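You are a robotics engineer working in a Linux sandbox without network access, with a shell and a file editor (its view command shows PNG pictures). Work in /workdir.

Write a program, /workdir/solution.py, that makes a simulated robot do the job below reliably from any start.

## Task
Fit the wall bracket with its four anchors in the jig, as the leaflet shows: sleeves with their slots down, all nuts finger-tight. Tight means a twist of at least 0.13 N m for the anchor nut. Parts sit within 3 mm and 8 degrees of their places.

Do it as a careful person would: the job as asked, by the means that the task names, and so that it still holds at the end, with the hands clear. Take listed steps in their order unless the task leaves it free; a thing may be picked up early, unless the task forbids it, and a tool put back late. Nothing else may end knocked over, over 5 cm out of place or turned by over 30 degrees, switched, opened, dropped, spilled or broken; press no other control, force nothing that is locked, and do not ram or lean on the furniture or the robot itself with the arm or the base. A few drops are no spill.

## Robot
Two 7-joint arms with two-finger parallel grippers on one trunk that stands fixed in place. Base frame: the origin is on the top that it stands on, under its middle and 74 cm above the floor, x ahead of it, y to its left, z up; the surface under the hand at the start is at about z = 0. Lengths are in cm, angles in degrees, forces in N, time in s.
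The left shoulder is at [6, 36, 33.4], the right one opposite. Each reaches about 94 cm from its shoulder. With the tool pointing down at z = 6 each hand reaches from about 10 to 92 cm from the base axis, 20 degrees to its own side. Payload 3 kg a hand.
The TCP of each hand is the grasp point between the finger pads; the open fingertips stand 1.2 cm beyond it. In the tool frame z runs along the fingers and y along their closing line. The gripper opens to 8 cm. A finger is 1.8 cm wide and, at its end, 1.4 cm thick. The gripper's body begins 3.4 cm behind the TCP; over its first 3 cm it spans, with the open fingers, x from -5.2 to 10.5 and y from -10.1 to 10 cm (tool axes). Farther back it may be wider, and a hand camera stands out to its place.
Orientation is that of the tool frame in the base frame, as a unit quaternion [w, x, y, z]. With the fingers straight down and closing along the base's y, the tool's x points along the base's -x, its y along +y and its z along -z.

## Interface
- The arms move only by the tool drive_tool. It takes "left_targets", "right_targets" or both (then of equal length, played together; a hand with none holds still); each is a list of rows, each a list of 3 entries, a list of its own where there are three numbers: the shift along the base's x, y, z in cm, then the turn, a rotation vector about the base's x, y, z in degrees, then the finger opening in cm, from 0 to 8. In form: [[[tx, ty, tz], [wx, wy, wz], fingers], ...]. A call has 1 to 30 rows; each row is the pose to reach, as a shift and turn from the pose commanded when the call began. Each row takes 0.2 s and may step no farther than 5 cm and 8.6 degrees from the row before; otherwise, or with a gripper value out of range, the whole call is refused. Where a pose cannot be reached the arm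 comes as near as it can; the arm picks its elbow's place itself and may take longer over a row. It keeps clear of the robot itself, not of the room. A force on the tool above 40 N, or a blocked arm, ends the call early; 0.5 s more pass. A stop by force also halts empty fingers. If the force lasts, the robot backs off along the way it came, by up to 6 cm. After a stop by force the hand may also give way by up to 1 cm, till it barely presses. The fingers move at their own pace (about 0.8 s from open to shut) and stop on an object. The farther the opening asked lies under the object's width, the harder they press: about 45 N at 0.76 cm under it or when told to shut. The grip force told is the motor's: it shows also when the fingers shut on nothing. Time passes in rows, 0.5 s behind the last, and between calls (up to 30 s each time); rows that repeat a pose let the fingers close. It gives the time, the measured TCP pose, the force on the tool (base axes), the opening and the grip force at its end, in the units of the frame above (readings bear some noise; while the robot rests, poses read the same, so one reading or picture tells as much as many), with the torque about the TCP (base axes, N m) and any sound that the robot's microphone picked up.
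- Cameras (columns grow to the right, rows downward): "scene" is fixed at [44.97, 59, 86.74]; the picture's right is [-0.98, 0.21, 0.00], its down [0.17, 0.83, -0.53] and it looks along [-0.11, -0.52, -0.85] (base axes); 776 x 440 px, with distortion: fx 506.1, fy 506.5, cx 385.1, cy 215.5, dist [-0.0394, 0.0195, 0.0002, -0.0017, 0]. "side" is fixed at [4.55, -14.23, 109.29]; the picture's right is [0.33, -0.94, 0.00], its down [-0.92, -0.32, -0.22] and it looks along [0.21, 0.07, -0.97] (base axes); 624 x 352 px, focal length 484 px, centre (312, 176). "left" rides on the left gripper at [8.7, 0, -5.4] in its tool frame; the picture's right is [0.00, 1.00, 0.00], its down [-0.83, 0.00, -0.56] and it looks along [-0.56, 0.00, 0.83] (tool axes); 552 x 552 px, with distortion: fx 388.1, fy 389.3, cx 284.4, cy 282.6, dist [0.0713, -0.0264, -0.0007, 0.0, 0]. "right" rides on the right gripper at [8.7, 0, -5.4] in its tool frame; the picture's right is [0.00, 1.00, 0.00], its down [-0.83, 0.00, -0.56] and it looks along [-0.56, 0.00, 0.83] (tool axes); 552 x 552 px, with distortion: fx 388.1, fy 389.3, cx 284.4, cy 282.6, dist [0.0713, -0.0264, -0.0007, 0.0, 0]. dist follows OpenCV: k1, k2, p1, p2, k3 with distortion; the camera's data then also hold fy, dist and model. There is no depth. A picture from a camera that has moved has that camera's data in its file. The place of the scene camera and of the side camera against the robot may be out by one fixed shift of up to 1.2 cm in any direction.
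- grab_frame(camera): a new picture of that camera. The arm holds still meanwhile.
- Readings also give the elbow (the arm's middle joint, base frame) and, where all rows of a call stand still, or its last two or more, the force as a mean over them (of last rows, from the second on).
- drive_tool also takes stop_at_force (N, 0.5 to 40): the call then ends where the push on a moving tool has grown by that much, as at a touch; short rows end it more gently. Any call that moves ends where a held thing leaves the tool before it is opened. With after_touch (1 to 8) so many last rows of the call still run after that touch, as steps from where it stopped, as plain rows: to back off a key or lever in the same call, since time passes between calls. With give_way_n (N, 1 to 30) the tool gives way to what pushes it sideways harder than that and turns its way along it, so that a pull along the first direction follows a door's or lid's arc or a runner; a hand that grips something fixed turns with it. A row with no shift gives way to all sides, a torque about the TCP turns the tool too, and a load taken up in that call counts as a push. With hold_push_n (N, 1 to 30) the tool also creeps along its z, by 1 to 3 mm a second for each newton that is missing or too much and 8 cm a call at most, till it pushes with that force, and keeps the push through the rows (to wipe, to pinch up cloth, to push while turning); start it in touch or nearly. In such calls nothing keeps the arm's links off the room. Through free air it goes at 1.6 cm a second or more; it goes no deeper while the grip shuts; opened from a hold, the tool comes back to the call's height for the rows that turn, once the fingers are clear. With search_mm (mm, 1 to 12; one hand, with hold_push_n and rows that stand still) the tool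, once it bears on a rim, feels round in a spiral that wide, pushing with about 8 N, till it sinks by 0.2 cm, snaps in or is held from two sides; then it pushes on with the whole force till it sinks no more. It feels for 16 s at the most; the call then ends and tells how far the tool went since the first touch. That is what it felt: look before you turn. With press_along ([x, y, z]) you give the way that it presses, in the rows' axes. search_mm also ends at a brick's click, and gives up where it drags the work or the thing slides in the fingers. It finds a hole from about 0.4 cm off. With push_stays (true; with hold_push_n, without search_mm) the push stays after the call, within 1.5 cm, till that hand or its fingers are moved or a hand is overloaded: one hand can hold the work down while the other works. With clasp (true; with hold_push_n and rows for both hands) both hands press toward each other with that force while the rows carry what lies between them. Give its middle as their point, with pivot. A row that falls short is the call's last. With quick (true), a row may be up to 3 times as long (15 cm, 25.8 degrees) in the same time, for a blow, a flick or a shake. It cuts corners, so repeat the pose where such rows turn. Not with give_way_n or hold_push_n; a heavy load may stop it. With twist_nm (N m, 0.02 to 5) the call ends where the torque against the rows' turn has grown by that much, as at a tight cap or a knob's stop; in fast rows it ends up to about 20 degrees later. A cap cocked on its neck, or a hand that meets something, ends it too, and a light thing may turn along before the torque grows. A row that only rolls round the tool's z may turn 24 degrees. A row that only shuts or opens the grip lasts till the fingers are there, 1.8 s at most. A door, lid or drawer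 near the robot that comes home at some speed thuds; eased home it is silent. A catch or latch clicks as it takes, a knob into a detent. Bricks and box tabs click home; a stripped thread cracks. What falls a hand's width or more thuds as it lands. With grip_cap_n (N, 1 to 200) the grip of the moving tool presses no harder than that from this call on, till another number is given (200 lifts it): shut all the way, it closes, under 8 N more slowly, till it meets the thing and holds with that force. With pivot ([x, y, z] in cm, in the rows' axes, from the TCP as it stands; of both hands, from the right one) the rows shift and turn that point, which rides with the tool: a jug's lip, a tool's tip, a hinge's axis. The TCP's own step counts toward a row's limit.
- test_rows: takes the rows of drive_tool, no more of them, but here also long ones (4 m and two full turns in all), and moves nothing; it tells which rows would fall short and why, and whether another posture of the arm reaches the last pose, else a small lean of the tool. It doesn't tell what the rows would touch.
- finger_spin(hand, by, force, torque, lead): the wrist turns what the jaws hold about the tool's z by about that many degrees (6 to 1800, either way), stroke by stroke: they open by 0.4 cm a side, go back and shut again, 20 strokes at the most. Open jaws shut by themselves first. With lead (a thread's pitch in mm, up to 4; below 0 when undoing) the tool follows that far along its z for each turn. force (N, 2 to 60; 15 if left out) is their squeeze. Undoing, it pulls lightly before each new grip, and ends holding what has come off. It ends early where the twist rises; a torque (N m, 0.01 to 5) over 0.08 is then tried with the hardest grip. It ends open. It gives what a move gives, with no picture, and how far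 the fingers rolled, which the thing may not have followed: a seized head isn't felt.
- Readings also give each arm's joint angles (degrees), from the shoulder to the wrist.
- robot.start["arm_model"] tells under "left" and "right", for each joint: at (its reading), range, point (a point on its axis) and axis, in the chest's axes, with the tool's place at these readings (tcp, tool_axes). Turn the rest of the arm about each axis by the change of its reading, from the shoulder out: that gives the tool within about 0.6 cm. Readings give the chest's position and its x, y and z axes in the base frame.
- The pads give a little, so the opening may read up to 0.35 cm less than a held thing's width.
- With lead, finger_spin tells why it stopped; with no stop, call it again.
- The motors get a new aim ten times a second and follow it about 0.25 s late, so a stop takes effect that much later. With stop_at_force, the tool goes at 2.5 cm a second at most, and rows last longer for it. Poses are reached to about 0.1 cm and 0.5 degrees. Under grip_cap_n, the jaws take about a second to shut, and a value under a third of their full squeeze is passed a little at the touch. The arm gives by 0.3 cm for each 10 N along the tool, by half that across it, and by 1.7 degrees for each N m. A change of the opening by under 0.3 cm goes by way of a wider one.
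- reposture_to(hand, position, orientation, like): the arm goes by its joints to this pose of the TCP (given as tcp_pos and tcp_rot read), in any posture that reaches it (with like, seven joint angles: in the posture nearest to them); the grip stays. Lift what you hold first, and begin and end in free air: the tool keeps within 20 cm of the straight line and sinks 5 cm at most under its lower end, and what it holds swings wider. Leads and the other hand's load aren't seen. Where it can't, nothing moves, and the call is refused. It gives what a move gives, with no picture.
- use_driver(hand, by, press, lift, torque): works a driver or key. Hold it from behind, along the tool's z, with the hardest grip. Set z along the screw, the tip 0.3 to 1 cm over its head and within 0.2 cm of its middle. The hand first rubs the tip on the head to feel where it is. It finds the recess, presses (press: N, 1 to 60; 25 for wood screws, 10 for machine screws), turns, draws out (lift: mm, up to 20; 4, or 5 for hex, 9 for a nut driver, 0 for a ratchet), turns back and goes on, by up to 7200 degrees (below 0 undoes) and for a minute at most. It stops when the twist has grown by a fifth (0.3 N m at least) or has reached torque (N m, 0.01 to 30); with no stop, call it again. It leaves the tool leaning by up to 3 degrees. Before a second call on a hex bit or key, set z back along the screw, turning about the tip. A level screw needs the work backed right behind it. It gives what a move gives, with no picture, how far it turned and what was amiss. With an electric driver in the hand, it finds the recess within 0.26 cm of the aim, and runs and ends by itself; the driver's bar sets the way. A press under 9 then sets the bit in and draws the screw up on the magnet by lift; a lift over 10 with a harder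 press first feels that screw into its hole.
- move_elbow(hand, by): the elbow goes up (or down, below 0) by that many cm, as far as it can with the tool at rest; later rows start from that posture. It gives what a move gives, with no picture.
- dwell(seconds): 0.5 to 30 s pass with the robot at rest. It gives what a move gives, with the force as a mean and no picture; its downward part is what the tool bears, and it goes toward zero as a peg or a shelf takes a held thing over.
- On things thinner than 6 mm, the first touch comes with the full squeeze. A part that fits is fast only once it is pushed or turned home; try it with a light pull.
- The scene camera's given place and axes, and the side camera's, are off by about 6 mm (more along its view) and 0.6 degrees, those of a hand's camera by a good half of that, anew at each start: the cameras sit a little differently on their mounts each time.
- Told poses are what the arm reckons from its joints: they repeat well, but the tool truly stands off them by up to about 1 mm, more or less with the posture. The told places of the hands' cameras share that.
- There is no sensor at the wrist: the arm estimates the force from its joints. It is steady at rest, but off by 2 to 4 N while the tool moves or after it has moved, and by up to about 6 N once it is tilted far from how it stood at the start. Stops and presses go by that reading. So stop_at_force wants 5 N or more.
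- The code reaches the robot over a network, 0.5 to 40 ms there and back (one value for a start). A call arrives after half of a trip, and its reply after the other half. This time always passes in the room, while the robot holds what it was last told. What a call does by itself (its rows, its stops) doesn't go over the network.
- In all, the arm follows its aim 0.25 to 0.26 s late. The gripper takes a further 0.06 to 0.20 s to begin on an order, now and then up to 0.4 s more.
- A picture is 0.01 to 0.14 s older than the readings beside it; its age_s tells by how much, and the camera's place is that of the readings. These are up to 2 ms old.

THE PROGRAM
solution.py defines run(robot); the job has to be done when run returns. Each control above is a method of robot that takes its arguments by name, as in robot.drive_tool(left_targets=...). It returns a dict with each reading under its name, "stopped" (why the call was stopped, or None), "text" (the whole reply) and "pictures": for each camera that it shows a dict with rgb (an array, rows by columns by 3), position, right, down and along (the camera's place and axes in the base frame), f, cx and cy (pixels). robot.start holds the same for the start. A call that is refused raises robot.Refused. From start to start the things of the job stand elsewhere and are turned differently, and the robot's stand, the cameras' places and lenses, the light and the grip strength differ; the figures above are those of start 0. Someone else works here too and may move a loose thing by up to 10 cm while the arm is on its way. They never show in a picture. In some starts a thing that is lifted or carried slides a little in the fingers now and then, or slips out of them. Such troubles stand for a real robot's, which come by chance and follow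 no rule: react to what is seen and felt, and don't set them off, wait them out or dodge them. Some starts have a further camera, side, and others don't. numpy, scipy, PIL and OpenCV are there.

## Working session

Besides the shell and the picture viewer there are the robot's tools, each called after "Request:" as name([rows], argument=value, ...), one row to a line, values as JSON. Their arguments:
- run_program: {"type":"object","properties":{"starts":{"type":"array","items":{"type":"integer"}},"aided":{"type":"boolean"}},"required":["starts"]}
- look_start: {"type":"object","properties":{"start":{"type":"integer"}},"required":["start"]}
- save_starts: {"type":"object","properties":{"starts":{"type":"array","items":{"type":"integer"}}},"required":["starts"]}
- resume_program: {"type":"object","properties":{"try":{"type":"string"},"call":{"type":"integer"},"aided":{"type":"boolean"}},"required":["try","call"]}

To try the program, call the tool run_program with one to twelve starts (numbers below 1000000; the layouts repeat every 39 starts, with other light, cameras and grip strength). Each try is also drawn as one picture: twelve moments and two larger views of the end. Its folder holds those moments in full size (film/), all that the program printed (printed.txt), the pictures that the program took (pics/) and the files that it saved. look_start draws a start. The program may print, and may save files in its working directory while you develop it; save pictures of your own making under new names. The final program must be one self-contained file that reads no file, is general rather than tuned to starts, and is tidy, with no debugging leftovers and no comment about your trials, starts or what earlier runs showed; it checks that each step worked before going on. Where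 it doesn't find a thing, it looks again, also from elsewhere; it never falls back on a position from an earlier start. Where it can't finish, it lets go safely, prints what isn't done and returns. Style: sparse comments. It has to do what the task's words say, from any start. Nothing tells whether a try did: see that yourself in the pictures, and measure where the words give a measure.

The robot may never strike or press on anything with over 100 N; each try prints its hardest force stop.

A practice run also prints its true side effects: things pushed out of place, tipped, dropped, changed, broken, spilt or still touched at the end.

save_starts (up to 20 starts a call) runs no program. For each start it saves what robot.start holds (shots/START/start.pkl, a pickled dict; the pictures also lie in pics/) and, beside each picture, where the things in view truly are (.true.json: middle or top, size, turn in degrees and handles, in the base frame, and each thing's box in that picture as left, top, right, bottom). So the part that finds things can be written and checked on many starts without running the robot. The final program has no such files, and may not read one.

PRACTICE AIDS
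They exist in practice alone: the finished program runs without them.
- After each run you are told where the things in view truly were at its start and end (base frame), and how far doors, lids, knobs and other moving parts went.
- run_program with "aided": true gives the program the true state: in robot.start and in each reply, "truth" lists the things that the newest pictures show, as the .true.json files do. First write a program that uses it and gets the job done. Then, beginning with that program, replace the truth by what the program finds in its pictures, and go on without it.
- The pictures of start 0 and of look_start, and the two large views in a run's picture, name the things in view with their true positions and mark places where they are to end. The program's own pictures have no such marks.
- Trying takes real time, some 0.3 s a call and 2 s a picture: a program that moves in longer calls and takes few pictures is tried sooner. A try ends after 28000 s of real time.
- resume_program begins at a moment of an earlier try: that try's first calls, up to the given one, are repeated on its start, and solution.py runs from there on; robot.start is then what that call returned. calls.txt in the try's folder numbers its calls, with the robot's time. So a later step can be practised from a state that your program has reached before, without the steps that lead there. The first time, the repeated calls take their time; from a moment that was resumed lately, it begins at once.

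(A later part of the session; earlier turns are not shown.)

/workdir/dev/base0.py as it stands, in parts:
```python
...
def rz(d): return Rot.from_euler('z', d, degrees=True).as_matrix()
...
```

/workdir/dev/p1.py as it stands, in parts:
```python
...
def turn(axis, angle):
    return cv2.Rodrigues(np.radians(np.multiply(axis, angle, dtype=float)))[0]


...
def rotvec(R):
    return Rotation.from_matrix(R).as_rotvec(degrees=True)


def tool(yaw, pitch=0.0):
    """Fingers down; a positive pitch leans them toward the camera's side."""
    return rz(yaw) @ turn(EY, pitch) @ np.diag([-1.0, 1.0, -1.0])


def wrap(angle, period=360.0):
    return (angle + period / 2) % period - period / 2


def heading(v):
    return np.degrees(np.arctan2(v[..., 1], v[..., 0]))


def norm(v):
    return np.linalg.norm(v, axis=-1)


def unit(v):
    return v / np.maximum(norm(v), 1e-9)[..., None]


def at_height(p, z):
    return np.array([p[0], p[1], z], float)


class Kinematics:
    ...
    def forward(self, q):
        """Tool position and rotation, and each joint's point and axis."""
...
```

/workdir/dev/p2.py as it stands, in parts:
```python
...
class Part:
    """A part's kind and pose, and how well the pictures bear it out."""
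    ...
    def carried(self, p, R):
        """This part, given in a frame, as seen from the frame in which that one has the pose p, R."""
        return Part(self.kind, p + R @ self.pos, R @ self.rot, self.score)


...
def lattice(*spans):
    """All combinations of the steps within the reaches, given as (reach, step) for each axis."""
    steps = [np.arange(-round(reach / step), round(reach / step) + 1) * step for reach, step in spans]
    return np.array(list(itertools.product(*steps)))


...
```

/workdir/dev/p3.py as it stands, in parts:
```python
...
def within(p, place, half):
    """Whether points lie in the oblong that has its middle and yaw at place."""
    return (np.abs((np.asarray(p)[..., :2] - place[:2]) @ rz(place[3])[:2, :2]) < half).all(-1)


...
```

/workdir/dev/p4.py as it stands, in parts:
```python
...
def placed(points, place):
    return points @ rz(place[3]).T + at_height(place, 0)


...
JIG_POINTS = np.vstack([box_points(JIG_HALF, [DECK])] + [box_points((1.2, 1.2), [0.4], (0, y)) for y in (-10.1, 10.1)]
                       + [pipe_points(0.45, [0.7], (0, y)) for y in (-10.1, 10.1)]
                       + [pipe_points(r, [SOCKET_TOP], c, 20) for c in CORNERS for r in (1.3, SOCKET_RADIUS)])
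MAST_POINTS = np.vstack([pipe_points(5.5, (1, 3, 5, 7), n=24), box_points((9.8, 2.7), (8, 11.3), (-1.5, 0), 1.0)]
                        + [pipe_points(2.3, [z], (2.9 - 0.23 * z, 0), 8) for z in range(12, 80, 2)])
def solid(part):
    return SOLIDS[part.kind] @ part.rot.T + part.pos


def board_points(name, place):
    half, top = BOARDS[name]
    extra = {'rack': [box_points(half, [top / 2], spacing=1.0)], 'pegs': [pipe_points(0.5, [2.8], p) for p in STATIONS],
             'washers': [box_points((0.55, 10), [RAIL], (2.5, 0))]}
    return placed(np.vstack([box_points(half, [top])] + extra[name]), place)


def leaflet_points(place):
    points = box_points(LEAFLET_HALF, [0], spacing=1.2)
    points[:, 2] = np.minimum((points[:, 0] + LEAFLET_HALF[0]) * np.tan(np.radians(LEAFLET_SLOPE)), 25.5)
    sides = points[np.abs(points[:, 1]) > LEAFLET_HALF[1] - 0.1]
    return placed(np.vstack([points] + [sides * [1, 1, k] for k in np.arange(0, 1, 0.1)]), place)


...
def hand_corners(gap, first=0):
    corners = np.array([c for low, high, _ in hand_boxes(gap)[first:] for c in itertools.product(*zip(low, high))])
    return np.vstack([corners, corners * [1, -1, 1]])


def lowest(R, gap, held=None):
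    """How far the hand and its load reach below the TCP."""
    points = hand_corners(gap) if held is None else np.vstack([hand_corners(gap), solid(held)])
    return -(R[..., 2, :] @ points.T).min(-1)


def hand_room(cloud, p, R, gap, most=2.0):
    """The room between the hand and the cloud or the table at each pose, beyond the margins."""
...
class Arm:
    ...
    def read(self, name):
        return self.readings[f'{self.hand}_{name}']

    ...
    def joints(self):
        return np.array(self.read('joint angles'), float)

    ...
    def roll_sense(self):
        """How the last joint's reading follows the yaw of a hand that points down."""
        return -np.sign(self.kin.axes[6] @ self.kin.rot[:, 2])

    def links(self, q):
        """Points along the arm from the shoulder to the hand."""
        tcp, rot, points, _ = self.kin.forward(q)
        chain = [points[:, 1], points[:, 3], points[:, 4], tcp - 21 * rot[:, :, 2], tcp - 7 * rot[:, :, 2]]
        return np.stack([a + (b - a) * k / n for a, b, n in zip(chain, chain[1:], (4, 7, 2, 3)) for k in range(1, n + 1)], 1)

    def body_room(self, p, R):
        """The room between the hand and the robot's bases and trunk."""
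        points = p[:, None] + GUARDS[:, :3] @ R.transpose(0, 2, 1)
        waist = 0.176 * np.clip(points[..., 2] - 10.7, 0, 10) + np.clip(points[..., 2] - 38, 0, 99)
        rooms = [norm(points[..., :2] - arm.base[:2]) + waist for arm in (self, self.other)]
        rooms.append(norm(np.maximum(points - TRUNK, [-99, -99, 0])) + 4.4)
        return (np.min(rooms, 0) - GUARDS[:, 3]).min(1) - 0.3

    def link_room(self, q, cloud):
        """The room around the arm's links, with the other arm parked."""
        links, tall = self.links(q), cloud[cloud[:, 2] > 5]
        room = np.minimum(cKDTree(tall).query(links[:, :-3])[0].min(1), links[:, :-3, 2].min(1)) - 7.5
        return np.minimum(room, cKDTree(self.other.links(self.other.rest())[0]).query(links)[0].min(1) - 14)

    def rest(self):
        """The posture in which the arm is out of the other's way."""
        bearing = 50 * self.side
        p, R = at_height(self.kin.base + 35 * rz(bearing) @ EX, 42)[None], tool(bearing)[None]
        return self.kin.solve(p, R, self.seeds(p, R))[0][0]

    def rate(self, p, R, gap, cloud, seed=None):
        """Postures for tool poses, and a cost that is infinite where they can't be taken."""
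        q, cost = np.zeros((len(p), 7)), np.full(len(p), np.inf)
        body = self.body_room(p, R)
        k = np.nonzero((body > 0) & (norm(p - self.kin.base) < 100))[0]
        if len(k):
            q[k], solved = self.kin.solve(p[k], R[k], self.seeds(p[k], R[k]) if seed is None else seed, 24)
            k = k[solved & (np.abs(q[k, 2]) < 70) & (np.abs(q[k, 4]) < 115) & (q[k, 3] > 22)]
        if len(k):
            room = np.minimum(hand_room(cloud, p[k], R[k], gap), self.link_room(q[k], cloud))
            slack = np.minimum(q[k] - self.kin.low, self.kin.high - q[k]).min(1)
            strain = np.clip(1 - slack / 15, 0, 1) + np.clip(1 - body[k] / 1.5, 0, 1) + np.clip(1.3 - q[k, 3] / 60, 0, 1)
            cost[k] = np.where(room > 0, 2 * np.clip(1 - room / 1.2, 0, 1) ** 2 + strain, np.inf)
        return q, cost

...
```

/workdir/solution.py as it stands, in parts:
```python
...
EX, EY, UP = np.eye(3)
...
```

```bash
cd /workdir; grep -n "" runs/006_start39/log.txt | cut -c1-190 | sed -n '60,260p' | grep -v snap | awk 'NR%1==0' | grep -v "commanded pose" | head -120
```

```text
60:   >> grab_frame ['taken']
62:   TRUTH [([28.8, 3.1, 5.9], -90.0, 0, [1.2, 10.6])]
63:== bolt 3
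64:go right [20.5 22.4  9.8] g4 err [-0.02 -0.06  0.  ] [-0.23 -0.04  0.28] F [0.4, 0.0, -0.5] gap 4.0 0.1 t 60.5 dt 2.0
65:go right [20.5 22.4  9.8] g0 err [ 0.07 -0.05 -0.01] [-0.23 -0.04  0.28] F [0.2, -0.9, -1.7] gap 1.12 39.1 t 61.6 dt 1.1
66:go right [20.5 22.4 21. ] g0 err [ 0.05 -0.13  0.07] [-0.23 -0.04  0.28] F [-0.6, 0.1, -1.2] gap 1.12 39.2 t 62.9 dt 2.2
67:   >> grab_frame ['taken']
69:go right [35.22  3.15 11.3 ] g0 err [ 0.02 -0.11 -0.05] [-0.22 -0.07 -0.02] F [0.8, -0.8, -1.6] gap 1.12 38.6 t 68.0 dt 3.3
70:   >> grab_frame ['taken']
73:go right [35.22  3.15  9.3 ] g0 err [0.01 0.05 0.49] [ 0.07 -0.22 -0.02] F [-0.2, 0.7, 0.8] gap 1.12 38.5 t 69.5 dt 1.8
74:   reached [35.23  3.2   9.79] want 9.8
75:   >> grab_frame ['taken']
77:   TRUTH [([35.2, 3.1, 5.9], -90.0, 0, [1.2, 10.6])]
78:go right [35.23  3.2   9.79] g3.2 err [-0.01 -0.1  -0.03] [-0.    0.    0.11] F [0.9, 0.2, -2.2] gap 3.2 0.1 t 70.7 dt 1.3
79:go right [35.22  3.15 13.8 ] g3.2 err [-0.   -0.11 -0.01] [0. 0. 0.] F [1.0, -0.2, -0.8] gap 3.2 0.2 t 71.8 dt 1.9
80:   >> grab_frame ['taken']
82:   TRUTH [([35.2, 3.1, 5.9], -90.0, 0, [1.2, 10.6])]
83:go right [ 30. -40.  30.] g3.2 err [-0.03 -0.11 -0.04] [0.23 0.23 0.11] F [-0.4, 0.7, -0.1] gap 3.2 0.1 t 76.0 dt 2.5
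84:== sleeve 0
85:go left [47.5  2.9  5.2] g4 err [0.11 0.05 0.02] [-0.22  0.13 -0.13] F [1.3, 1.1, 2.8] gap 4.0 0.2 t 83.2 dt 2.5
86:go left [47.5  2.9  5.2] g0 err [ 0.12 -0.04  0.05] [-0.1   0.13 -0.12] F [1.9, 2.8, 2.0] gap 1.6 38.8 t 85.1 dt 2.6
87:go left [47.5  2.9 19. ] g0 err [0.07 0.04 0.1 ] [-0.23  0.13 -0.02] F [1.0, 0.6, -0.6] gap 1.6 38.8 t 86.6 dt 2.8
88:   >> grab_frame ['taken']
90:go left [28.82 -7.25 16.3 ] g0 err [0.09 0.01 0.04] [-0.23  0.13 -0.02] F [1.0, 2.2, 0.4] gap 1.6 39.0 t 89.5 dt 1.7
91:   >> grab_frame ['taken']
94:go left [28.82 -7.25  7.6 ] g0 err [ 0.09 -0.02  0.42] [-0.1   0.13 -0.12] F [1.3, 2.6, 1.9] gap 1.6 39.2 t 93.9 dt 6.2
95:   reached [28.91 -7.27  8.02] want 8.1
96:   >> grab_frame ['taken']
98:   TRUTH [([28.8, -7.3, 5.8], 60.0, 0, [2.8, 8.8])]
99:go left [28.91 -7.27  8.02] g2.8 err [0. 0. 0.] [-0.11  0.   -0.01] F [1.8, 2.0, 0.6] gap 2.8 0.0 t 95.4 dt 1.5
100:go left [28.82 -7.25 13.  ] g2.8 err [-0.05  0.04  0.  ] [-0.11  0.   -0.01] F [1.6, 1.9, -1.5] gap 2.8 0.0 t 96.6 dt 0.9
101:   >> grab_frame ['taken']
103:   TRUTH [([28.8, -7.3, 5.8], 60.0, 0, [2.8, 8.8])]
104:== sleeve 1
105:go left [47.3 22.6  5.2] g4 err [-0.02  0.02  0.  ] [ 0.34 -0.11  0.23] F [0.8, 0.7, 1.2] gap 4.0 0.0 t 103.2 dt 1.5
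106:go left [47.3 22.6  5.2] g0 err [-0.03  0.02  0.01] [ 0.34 -0.11  0.23] F [1.2, 0.7, 1.6] gap 1.56 38.8 t 104.3 dt 1.2
107:go left [47.3 22.6 19. ] g0 err [-0.02  0.03  0.  ] [ 0.34 -0.11  0.34] F [1.2, 2.0, -0.8] gap 1.56 39.1 t 105.8 dt 2.7
108:   >> grab_frame ['taken']
110:go left [35.22 -7.25 16.3 ] g0 err [-0.02  0.02  0.  ] [ 0.11 -0.23 -0.11] F [1.2, 1.0, 0.5] gap 1.56 39.4 t 109.3 dt 1.7
111:   >> grab_frame ['taken']
114:go left [35.22 -7.25  7.6 ] g0 err [ 0.04 -0.02  0.38] [ 0.11 -0.23 -0.11] F [0.7, 0.3, 1.7] gap 1.56 39.2 t 113.7 dt 7.2
115:   reached [35.26 -7.27  7.98] want 8.1
116:   >> grab_frame ['taken']
118:   TRUTH [([35.3, -7.3, 5.8], 69.0, 0, [2.8, 8.8])]
119:go left [35.26 -7.27  7.98] g2.8 err [-0.04  0.02  0.  ] [0. 0. 0.] F [1.4, 0.6, 0.0] gap 2.76 0.0 t 115.1 dt 1.8
120:go left [35.22 -7.25 13.  ] g2.8 err [-0.06  0.1  -0.02] [0. 0. 0.] F [0.8, 0.4, -0.5] gap 2.76 0.1 t 116.2 dt 1.1
121:   >> grab_frame ['taken']
123:   TRUTH [([35.2, -7.2, 5.8], 69.0, 0, [2.8, 8.8])]
124:== sleeve 2
125:go left [32.  40.9  5.2] g4 err [-0.05  0.05  0.02] [ 0.21  0.13 -0.14] F [1.4, -0.2, 0.1] gap 3.96 0.0 t 123.6 dt 1.6
126:go left [32.  40.9  5.2] g0 err [-0.05  0.05  0.02] [0.31 0.14 0.42] F [1.8, 0.2, 1.2] gap 1.56 39.4 t 124.8 dt 1.3
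127:go left [32.  40.9 19. ] g0 err [-0.06  0.   -0.03] [0.31 0.14 0.42] F [2.1, 0.0, -1.7] gap 1.56 39.1 t 126.3 dt 3.3
128:   >> grab_frame ['taken']
130:go left [28.82  3.15 16.3 ] g0 err [-0.06  0.07  0.03] [0.16 0.16 0.32] F [1.6, 0.7, 1.0] gap 1.56 39.1 t 130.0 dt 3.0
131:   >> grab_frame ['taken']
133:go left [28.82  3.15 10.  ] g0 err [-0.04  0.03 -0.06] [0.14 0.16 0.21] F [3.2, -0.6, 0.9] gap 1.56 38.7 t 133.2 dt 5.7
134:   reached [28.78  3.18  9.94] want 10.5
135:   >> grab_frame ['taken']
137:   TRUTH [([28.8, 3.2, 7.7], -54.0, 0, [4.7, 10.7])]
138:go left [28.82  3.15 10.  ] g2.8 err [-0.06  0.01  0.01] [0.14 0.16 0.21] F [2.9, -0.7, 0.4] gap 2.76 0.0 t 134.2 dt 1.2
139:go left [28.82  3.15 14.5 ] g2.8 err [-0.09  0.06 -0.03] [0.18 0.05 0.33] F [2.0, 0.0, -0.4] gap 2.76 0.0 t 135.3 dt 1.0
140:   >> grab_frame ['taken']
142:   TRUTH [([28.8, 3.1, 5.8], -54.0, 0, [2.8, 8.8])]
143:== sleeve 3
144:   >> drive_tool ["left hand out of reach, approached as far as the arm can: row 1 (row 1: the arm would meet the robot's body; short by 3.4 cm and 0.0 degrees)"]
145:go left [20.4 30.8  5.2] g4 err [-0.01  0.05  3.34] [ 0.3   0.05 -0.14] F [1.6, 0.3, -0.2] gap 3.96 0.1 t 140.9 dt 0.7
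146:go left [20.39 30.85  8.54] g0 err [0.01 0.   0.  ] [0. 0. 0.] F [1.7, -0.1, 0.0] gap 0.0 29.7 t 142.1 dt 1.1
147:   >> drive_tool ["left hand out of reach, approached as far as the arm can: row 2 (row 2: the arm would meet the robot's body; short by 0.7 cm and 0.0 degrees)"]
148:go left [20.4 30.8 19. ] g0 err [-0.02  0.01 -4.27] [-0.01 -0.26  0.11] F [1.7, -1.2, -0.9] gap 0.0 30.0 t 143.0 dt 0.9
149:   >> grab_frame ['taken']
151:go left [35.22  3.15 16.3 ] g0 err [0.02 0.03 0.05] [-0.28  0.31  0.36] F [1.3, -0.6, 0.6] gap 0.0 30.5 t 146.3 dt 1.7
152:   >> grab_frame ['taken']
155:go left [35.22  3.15 10.  ] g0 err [-0.    0.01  2.07] [-0.28  0.31  0.36] F [1.0, 0.1, 1.3] gap 0.0 30.3 t 149.1 dt 2.4
156:   reached [35.22  3.16 12.07] want 10.5
157:   >> grab_frame ['taken']
159:   TRUTH []
160:   >> drive_tool ['the left tool went since the first touch: [-0.1, 0.06, 0.0]']
161:   reached [35.17  3.2  12.06] want 10.5
162:   >> grab_frame ['taken']
164:   TRUTH []
165:go left [35.17  3.2  12.06] g2.8 err [-0.02  0.   -0.01] [0.14 0.06 0.09] F [1.6, -0.8, 0.0] gap 2.8 0.0 t 167.8 dt 1.3
166:go left [35.22  3.15 14.5 ] g2.8 err [-0.04  0.05 -0.29] [0.14 0.06 0.09] F [0.3, -1.1, -1.6] gap 2.8 0.1 t 168.8 dt 0.6
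167:   >> grab_frame ['taken']
169:   TRUTH []
170:go left [35. 50. 35.] g2.8 err [ 0.   -0.03  0.02] [-0.23  0.23 -0.23] F [1.4, 0.1, -0.6] gap 2.8 0.1 t 173.0 dt 2.7
171:== bracket
172:   >> grab_frame ['taken']
174:go right [ 43.4 -35.7   3.4] g6.5 err [-0.03 -0.12 -0.04] [-0.15  0.06  0.07] F [-0.5, -0.3, -0.5] gap 6.52 0.0 t 178.1 dt 1.4
175:go right [ 43.4 -35.7   3.4] g0 err [-0.07 -0.12 -0.05] [-0.15  0.06  0.07] F [-0.3, 0.3, 4.2] gap 3.2 39.1 t 179.7 dt 2.3
176:   >> grab_frame ['taken']
178:go right [ 43.4 -35.7  17. ] g0 err [-0.08 -0.09 -0.08] [-0.15  0.06  0.07] F [-0.2, -1.4, -5.7] gap 3.2 39.2 t 181.3 dt 2.8
179:   >> grab_frame ['taken']
181:go right [32.02 -2.05 14.5 ] g0 err [ 0.05  0.1  -0.05] [ 0.11 -0.   -0.  ] F [0.0, -0.8, -5.8] gap 3.2 39.4 t 185.6 dt 2.5
182:   >> grab_frame ['taken']
185:go right [32.02 -2.05 11.7 ] g0 err [0.02 0.07 0.44] [ 0.11 -0.   -0.  ] F [1.1, -0.2, -4.4] gap 3.2 39.4 t 187.5 dt 4.7
186:   reached [32.04 -1.98 12.14] want 12.2
187:   >> grab_frame ['taken']
189:   TRUTH [([32.1, -2.0, 11.1], -90.0, 0, [8.8, 13.4])]
190:go right [32.04 -1.98 12.14] g6.5 err [0.09 0.01 0.04] [0. 0. 0.] F [0.3, -0.4, -0.1] gap 6.48 0.0 t 189.4 dt 2.0
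191:go right [32.02 -2.05 16.2 ] g6.5 err [ 0.07 -0.02  0.09] [0. 0. 0.] F [0.2, -0.2, -1.2] gap 6.48 0.1 t 190.6 dt 0.8
192:   >> grab_frame ['taken']
194:   TRUTH [([32.1, -2.0, 11.1], -90.0, 0, [8.8, 13.4])]
195:go right [33.39 -2.   20.33] g6.5 err [ 0.05 -0.04  0.06] [ 0.23  0.04 -0.04] F [-1.2, -0.4, -0.6] gap 6.48 0.1 t 192.9 dt 1.2
196:   >> grab_frame ['taken']
198:== washer 0
199:   >> grab_frame ['taken']
201:go right [ 28.5  -17.6    2.55] g4 err [0.11 0.   0.09] [-0.24  0.08  0.32] F [-1.2, -0.9, -1.9] gap 4.0 0.1 t 200.3 dt 1.8
202:go right [ 28.5  -17.6    2.55] g0 err [0.1  0.   0.09] [-0.24  0.08  0.32] F [-0.8, -0.4, -1.7] gap 2.48 39.1 t 201.3 dt 1.4
203:   >> grab_frame ['taken']
205:go right [ 28.5 -17.6  16. ] g0 err [ 0.01 -0.01  0.03] [-0.24  0.08  0.16] F [-0.4, 1.0, -2.1] gap 2.48 38.6 t 202.9 dt 2.4
206:   >> grab_frame ['taken']
208:go right [28.82 -7.25 11.7 ] g0 err [ 0.03 -0.03  0.07] [-0.24  0.08  0.32] F [-0.1, 1.4, -1.3] gap 2.48 39.1 t 205.4 dt 1.7
209:   >> grab_frame ['taken']
212:go right [28.82 -7.25  9.85] g0 err [ 0.05 -0.03  0.57] [-0.24  0.08  0.16] F [-0.3, 0.1, -0.3] gap 2.48 38.8 t 206.9 dt 3.9
213:   reached [28.87 -7.28 10.42] want 10.35
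214:   >> grab_frame ['taken']
216:   TRUTH [([28.9, -7.3, 9.9], -89.0, 0, [9.8, 10.1])]
217:go right [28.87 -7.28 10.42] g3.4 err [0. 0. 0.] [ 0.08 -0.08  0.  ] F [0.2, 1.0, -0.5] gap 3.36 0.0 t 208.1 dt 3.5
218:go right [28.82 -7.25 14.35] g3.4 err [-0.02  0.01  0.  ] [ 0.08 -0.08  0.16] F [1.2, -1.1, -1.3] gap 3.36 0.1 t 209.1 dt 1.6
219:   >> grab_frame ['taken']
```

```bash
cd /workdir/dev; cat > p5.py <<'EOF'


KINDS = ('bolt', 'sleeve', 'bracket', 'washer', 'nut')
GRIP_AT = {'bolt': 8.3, 'sleeve': 4.9, 'bracket': 3.1, 'washer': 0.125, 'nut': 0.5}
WIDTH = {'bolt': 1.12, 'sleeve': 1.57, 'bracket': 3.22, 'washer': 2.5, 'nut': 1.86}
SYMMETRY = {'bolt': 60, 'sleeve': 20, 'bracket': 180, 'washer': 20, 'nut': 20}
RELEASE = {'bolt': DECK, 'sleeve': 4.0, 'bracket': SEAT['bracket'], 'washer': 9.65, 'nut': TIP - 0.1}
PITCHES = {0: 0.0, 20: 1.0, -20: 1.2, 30: 1.5, 40: 2.0, 48: 2.5, 56: 3.0, 65: 3.8}
RINGS = ('washer', 'nut')
PAD = np.array([0, 0, 0.3])
CRUISE, FAR_SIDE = 2.3, 69.0


class Site:
    """What stands where."""

    def __init__(self):
        self.jig, self.leaflet, self.boards = None, None, {}
        self.loose, self.fitted = [], {}
        self.lean = np.zeros((4, 3))

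    def corners(self, kind):
        return [0] if kind == 'bracket' else range(4)

    def vacant(self, kind):
        return [corner for corner in self.corners(kind) if (kind, corner) not in self.fitted]

    def seat(self, kind, corner, jig=None, z=None):
        """A part in its place in the jig, on the bolts as they were last seen to stand."""
        jig = self.jig if jig is None else jig
        sockets = placed(CORNERS, jig)
        tips, yaw = sockets + self.lean * (kind != 'bolt'), jig[3] + 30 * (kind == 'bolt')
        if kind == 'bracket':
            arms, middle = sockets - sockets.mean(0), tips.mean(0)
            yaw += np.degrees(np.cross(arms, tips - middle)[:, 2].sum() / (arms ** 2).sum())
        else:
            middle = tips[corner]
        return Part(kind, at_height(middle, (SEAT[kind] if z is None else z) + jig[2]), rz(yaw))

    def assembly(self, before):
        """The parts that are in the jig by the time that a kind has its turn."""
        return [self.seat(kind, corner) for kind in KINDS[:KINDS.index(before)] for corner in self.corners(kind)]

    def cloud(self, without=None, parts=None):
        """Points on everything that the hand has to keep clear of."""
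        parts = self.loose + list(self.fitted.values()) if parts is None else parts
        points = [placed(JIG_POINTS, self.jig), MAST_POINTS] + [board_points(*board) for board in self.boards.items()]
        points += [] if self.leaflet is None else [leaflet_points(self.leaflet)]
        return np.vstack(points + [solid(part) for part in parts if part is not without])

    def height(self, R, gap, held=None):
        """The height of the TCP at which the hand and its load pass over all the work."""
        return max([TIP] + [part.top[2] for part in self.fitted.values()]) + CRUISE + lowest(R, gap, held)

    def floor(self, part):
        """The level that the fingertips have to stay above."""
        bottom = solid(part)[:, 2].min()
        if part.kind == 'washer' and bottom > RAIL - 0.3:
            return bottom - (RAIL - DECK)
        return bottom if part.tilt > 8 and not part.lying else min((0.0, DECK, RAIL, 3.2), key=lambda z: abs(z - bottom))

    def on_jig(self, part):
        return within(solid(part), self.jig, JIG_HALF).any()


class Grip:
    """One way of taking a part: the tool's pose, and the way there from above."""

    def __init__(self, arm, part, p, R, cost):
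        self.arm, self.part, self.p, self.R, self.cost = arm, part, p, R, cost
        self.held = part.carried(-p @ R, R.T)
        self.width = WIDTH[part.kind]
        if part.kind == 'nut' and part.lying:
            self.width = LENGTH['nut'] if abs(self.held.axis[1]) > 0.7 else 2.1
        self.gap = self.width + 1.4
        self.route, self.q = None, None


def grip_styles(part):
    """Groups of (yaw, extra cost) that share a pitch and a cost, the cheapest first."""
    if part.lying and part.kind == 'nut':
        styles = [(pitch, cost, [(0, 0), (180, 0)]) for pitch, cost in ((45, 0), (35, 0.6), (20, 1.5))]
        return styles + [(pitch, cost, [(90, 0), (270, 0)]) for pitch, cost in ((0, 4), (20, 5))]
    if part.lying:
        styles = ((50, 0, 0), (58, 0.3, 0), (42, 1.0, 0), (-25, 2.0, 180), (-12, 2.5, 180), (0, 3.0, 180), (20, 3.5, 0))
        return [(pitch, cost, [(yaw, 0)]) for pitch, cost, yaw in styles]
    yaws = {'bracket': [(0, 0), (180, 0)], 'nut': [(a + b, abs(b) / 12) for a in range(30, 360, 60) for b in (0, -12, 12)]}
    yaws = yaws.get(part.kind, [(a, 0) for a in range(0, 360, 12)])
    return [(pitch, cost, yaws) for pitch, cost in PITCHES.items() if pitch < 50 or part.kind not in RINGS]


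def grip_point(part, R, floor):
    """Where the TCP is to be."""
    inside = np.array([0, 0, 0.85]) if part.kind in RINGS and not part.lying else PAD
    p = part.pos + part.axis * GRIP_AT[part.kind] - R @ inside
    short = floor + 0.15 + 0.9 * abs(R[2, 0]) + 1.2 * abs(R[2, 2]) - p[2]
    if short > 0 and part.kind == 'nut':
        p += at_height(R[:, 0], 0) * np.clip(R[2, 0], -0.6, 0.6)
    return p + max(short, 0) * UP


def samples(route, step=1.5):
    return np.vstack([route[:1]] + [np.linspace(a, b, int(norm(b - a) / step) + 2)[1:] for a, b in zip(route, route[1:])])


def load_is_clear(cloud, held, p, R):
    """Whether a held part passes over the cloud at all these poses."""
    points = (solid(held)[::3] @ R.transpose(0, 2, 1) + p[:, None]).reshape(-1, 3)
    cloud = cloud[cloud[:, 2] > points[:, 2].min() - 0.2]
    return not len(cloud) or cKDTree(cloud * [1, 1, 0.7]).query(points * [1, 1, 0.7])[0].min() > 0.6


class Planner:
    """Chooses arms, grips and ways."""

    def __init__(self, site, arms):
        self.site, self.arms, self.failed = site, arms, []

    def rate(self, arm, p, R, gap, cloud, seed=None):
        q, cost = arm.rate(p, R, gap, cloud, seed)
        cost[(p[:, :1] + R[:, 0] @ hand_corners(gap).T).max(1) > FAR_SIDE] = np.inf
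        for other, place, rotation in self.failed:
            cost += 2.5 * (other is arm) * (norm(p - place) < 2) * (norm(rotvec(R @ rotation.T)) < 14)
        return q, cost

    def grips(self, part, cloud, style, arms):
        """The grips of one style that the hand has room for."""
        pitch, base, yaws = style
        start = part.yaw if part.lying or part.kind in ('bracket', 'nut') else 0
        R = np.array([tool(start + yaw, pitch) for yaw, _ in yaws])
        p = np.array([grip_point(part, rotation, self.site.floor(part)) for rotation in R])
        for arm in arms:
            grips = [Grip(arm, part, *pose, base + extra) for *pose, (_, extra) in zip(p, R, yaws)]
            for grip, q, cost in zip(grips, *self.rate(arm, p, R, grips[0].gap, cloud)):
                if np.isfinite(cost):
                    grip.q = q
                    grip.cost += cost + 0.4 * arm.parked + np.abs(q - arm.joints()).max() / 400
                    yield grip

    def way_up(self, grip, cloud):
        """Finds the grip's way between the part and the travelling height."""
        arm, part, p, R = grip.arm, grip.part, grip.p, grip.R
        if hand_room(cloud, p[None], R[None], grip.width)[0] < 0:
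            return False
        lift = p + UP * (0.6 if part.lying else {'bolt': 2.6, 'sleeve': 1.9}.get(part.kind, 0.6))
        top, outward = self.site.height(R, grip.gap, grip.held), unit(at_height(p - arm.base, 0))
        crowd = np.vstack([cloud, solid(part)])
        for way in (UP, -R[:, 2], unit(UP + outward), unit(UP + 2.2 * outward)):
            bend = lift + way * min(12, (top - lift[2]) / way[2])
            route = np.array([p, lift, bend, at_height(bend, top)])
            path = samples(route)
            turns = np.tile(R, (len(path), 1, 1))
            q, cost = self.rate(arm, path, turns, grip.gap, crowd, grip.q)
            aloft = path[:, 2] > lift[2] + 0.01
            if np.isfinite(cost).all() and (way[2] > 0.999 or load_is_clear(cloud, grip.held, path[aloft], turns[aloft])):
                grip.route, grip.q = route, q[-1]
                return True
        return False

    def best_grip(self, parts, usable=lambda grip: True, scenery=None, limit=np.inf):
        """The cheapest grip on any of the parts that has a way up and is usable."""
        styles = sorted(((style, part) for part in parts for style in grip_styles(part)), key=lambda pair: pair[0][1])
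        clouds = {part: self.site.cloud(part, scenery) for part in parts}
        waiting = []
        for k, (style, part) in enumerate(styles):
            waiting = sorted(waiting + list(self.grips(part, clouds[part], style, self.arms)), key=lambda grip: grip.cost)
            bound = styles[k + 1][0][1] + 0.4 if k + 1 < len(styles) else np.inf
            if k + 1 < len(styles) and styles[k + 1][0][1] == style[1]:
                continue
            while waiting and waiting[0].cost < min(bound, limit):
                grip = waiting.pop(0)
                if self.way_up(grip, clouds[grip.part]) and usable(grip):
                    return grip
            if bound > limit + 0.4:
                break
        return None

    def delivery(self, arm, held, p, R, cloud, extra=0.0):
        """The best of some poses for setting a held part down from above, with the posture at the travelling height."""
        gap = WIDTH[held.kind] + 0.8
        q, cost = self.rate(arm, p, R, gap, cloud)
        cost = cost + (extra(q) if callable(extra) else extra) + np.abs(q - arm.joints()).max(1) / 300
        for k in np.argsort(cost)[:min(np.isfinite(cost).sum(), 6)]:
            path = samples(np.array([p[k], at_height(p[k], self.site.height(R[k], gap, held))]), 2.5)
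            postures, costs = self.rate(arm, path, np.tile(R[k], (len(path), 1, 1)), gap, cloud, q[k])
            if np.isfinite(costs).all():
                return p[k], R[k], postures[-1]
        return None

    def insertion(self, arm, held, corner, without=None):
        seat = self.site.seat(held.kind, corner, arm.jig, RELEASE[held.kind])
        R = np.array([rz(a) @ seat.rot @ held.rot.T for a in range(0, 360, SYMMETRY[held.kind])])
        wound = (lambda q: arm.roll_left(q, -1) / 40) if held.kind == 'nut' else 0.0
        return self.delivery(arm, held, seat.pos - R @ held.pos, R, self.site.cloud(without), wound)

    def free_spots(self, arm, kind, near, without=None):
        """Open places on the table within the arm's easy reach, the best ones first."""
        site, size = self.site, 8.5 if kind == 'bracket' else 1.5
        spots = lattice((20, 2), (50, 2), (0, 1)) + at_height(site.jig, 0)
        cloud = site.cloud(without)
        low, tall = (cKDTree(cloud[cloud[:, 2] > z, :2]).query(spots[:, :2])[0] for z in (0.05, 4.0))
        assembly = norm(np.maximum(np.abs((spots - at_height(site.jig, 0)) @ rz(site.jig[3]))[:, :2] - PLATE_HALF, 0))
        own, other = (norm(spots[:, :2] - one.base[:2]) for one in (arm, arm.other))
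        cost = (norm(spots - near) / 40 + np.clip(size + 3.5 - low, 0, 9) + np.clip(8 - tall, 0, 9) / 2
                + np.clip(10 - assembly, 0, 9) / 2 + np.clip(30 - own, 0, 99) / 2 + np.clip(own - 62, 0, 99) / 4
                + np.clip(24 - other, 0, 99) / 2 + np.clip(20 - spots[:, 0], 0, 99) / 4)
        cost[(low < size + 1.2) | (assembly < 6)] = np.inf
        chosen = []
        for k in np.argsort(cost)[:min(np.isfinite(cost).sum(), 200)]:
            if all(norm(spots[k] - spot) > 5 for spot in chosen):
                chosen.append(spots[k])
        return chosen[:6]

    def deposit(self, arm, held, near, without=None):
        """Where and how to set a held part down on the table, as upright as the hand can turn it."""
        axis = held.axis * (-1 if held.kind in RINGS and held.axis[2] > 0.2 else 1)
        natural = np.degrees(np.arctan2(axis[0], -axis[2]))
        if held.kind in RINGS and abs(natural) > 90:
            natural = wrap(natural, 180)
        options = [(tool(0, natural), 0)] + [(tool(0, pitch), 2 + abs(pitch - natural) / 15) for pitch in (-25, -12, 0, 25, 45)
                                             if held.kind in RINGS or abs(natural) > 60]
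        R = np.array([rz(a) @ rotation for rotation, _ in options for a in range(0, 360, 30)])
        drop = np.maximum(lowest(R, WIDTH[held.kind] + 0.8) + 0.08, -(R[:, 2] @ solid(held).T).min(1))
        for spot in self.free_spots(arm, held.kind, near, without):
            p = np.c_[spot[:2] - (R @ held.middle)[:, :2], drop]
            found = self.delivery(arm, held, p, R, self.site.cloud(without), np.repeat([cost for _, cost in options], 12))
            if found:
                return found
        return None

    def flight(self, arm, goal):
        """Tool poses that lead high over the work to a posture."""
        cloud, start = self.site.cloud(), arm.joints()
        for via in ([], [arm.hub(start)], [arm.hub(goal)], [arm.hub(start), arm.hub(goal)]):
            stops = [start, *via, goal]
            q = np.vstack([np.linspace(a, b, int(np.abs(b - a).max()) + 2) for a, b in zip(stops, stops[1:])])
            p, R = arm.kin.forward(q)[:2]
            p[:, 2] = np.maximum(p[:, 2], self.site.height(R, arm.opening, arm.held))
            steps = np.maximum(norm(np.diff(p, axis=0)) / 3.8, norm(rotvec(R[1:] @ R[:-1].transpose(0, 2, 1))) / 7.0)
            k = np.unique(np.searchsorted(np.cumsum(steps), np.arange(1, steps.sum() - 0.3, 0.95)))
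            q, p, R = q[k], p[k], R[k]
            if not len(k) or (min(arm.body_room(p, R).min() + 0.3, arm.link_room(q, cloud).min() + 1) > 0
                              and hand_room(cloud, p, R, arm.opening).min() > 0
                              and (arm.held is None or load_is_clear(cloud, arm.held, p, R))):
                return list(zip(p, R))
        return None
EOF
python3 - <<'EOF'
import re
s=open('/workdir/dev/p4.py').read()
s=s.replace('''    def links(self, q):
''','''    def roll_left(self, q, way):
        """How far the last joint can still turn the hand's yaw up (way 1) or down (way -1)."""
        return self.kin.high[6] - q[..., 6] if way * self.roll_sense() > 0 else q[..., 6] - self.kin.low[6]

    def links(self, q):
''')
s=s.replace('''    def rate(self, p, R, gap, cloud, seed=None):''','''    def hub(self, q):
        """A posture high over the open table, on the side that q is turned to."""
        bearing = heading(self.kin.forward(q)[0][0] - self.kin.base)
        return np.r_[np.clip(bearing, -45, 45) * self.kin.axes[0, 2], self.rest()[1:6], q[6]]

    def rate(self, p, R, gap, cloud, seed=None):''')
open('/workdir/dev/p4.py','w').write(s)
EOF
```

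```text
(no output)
```

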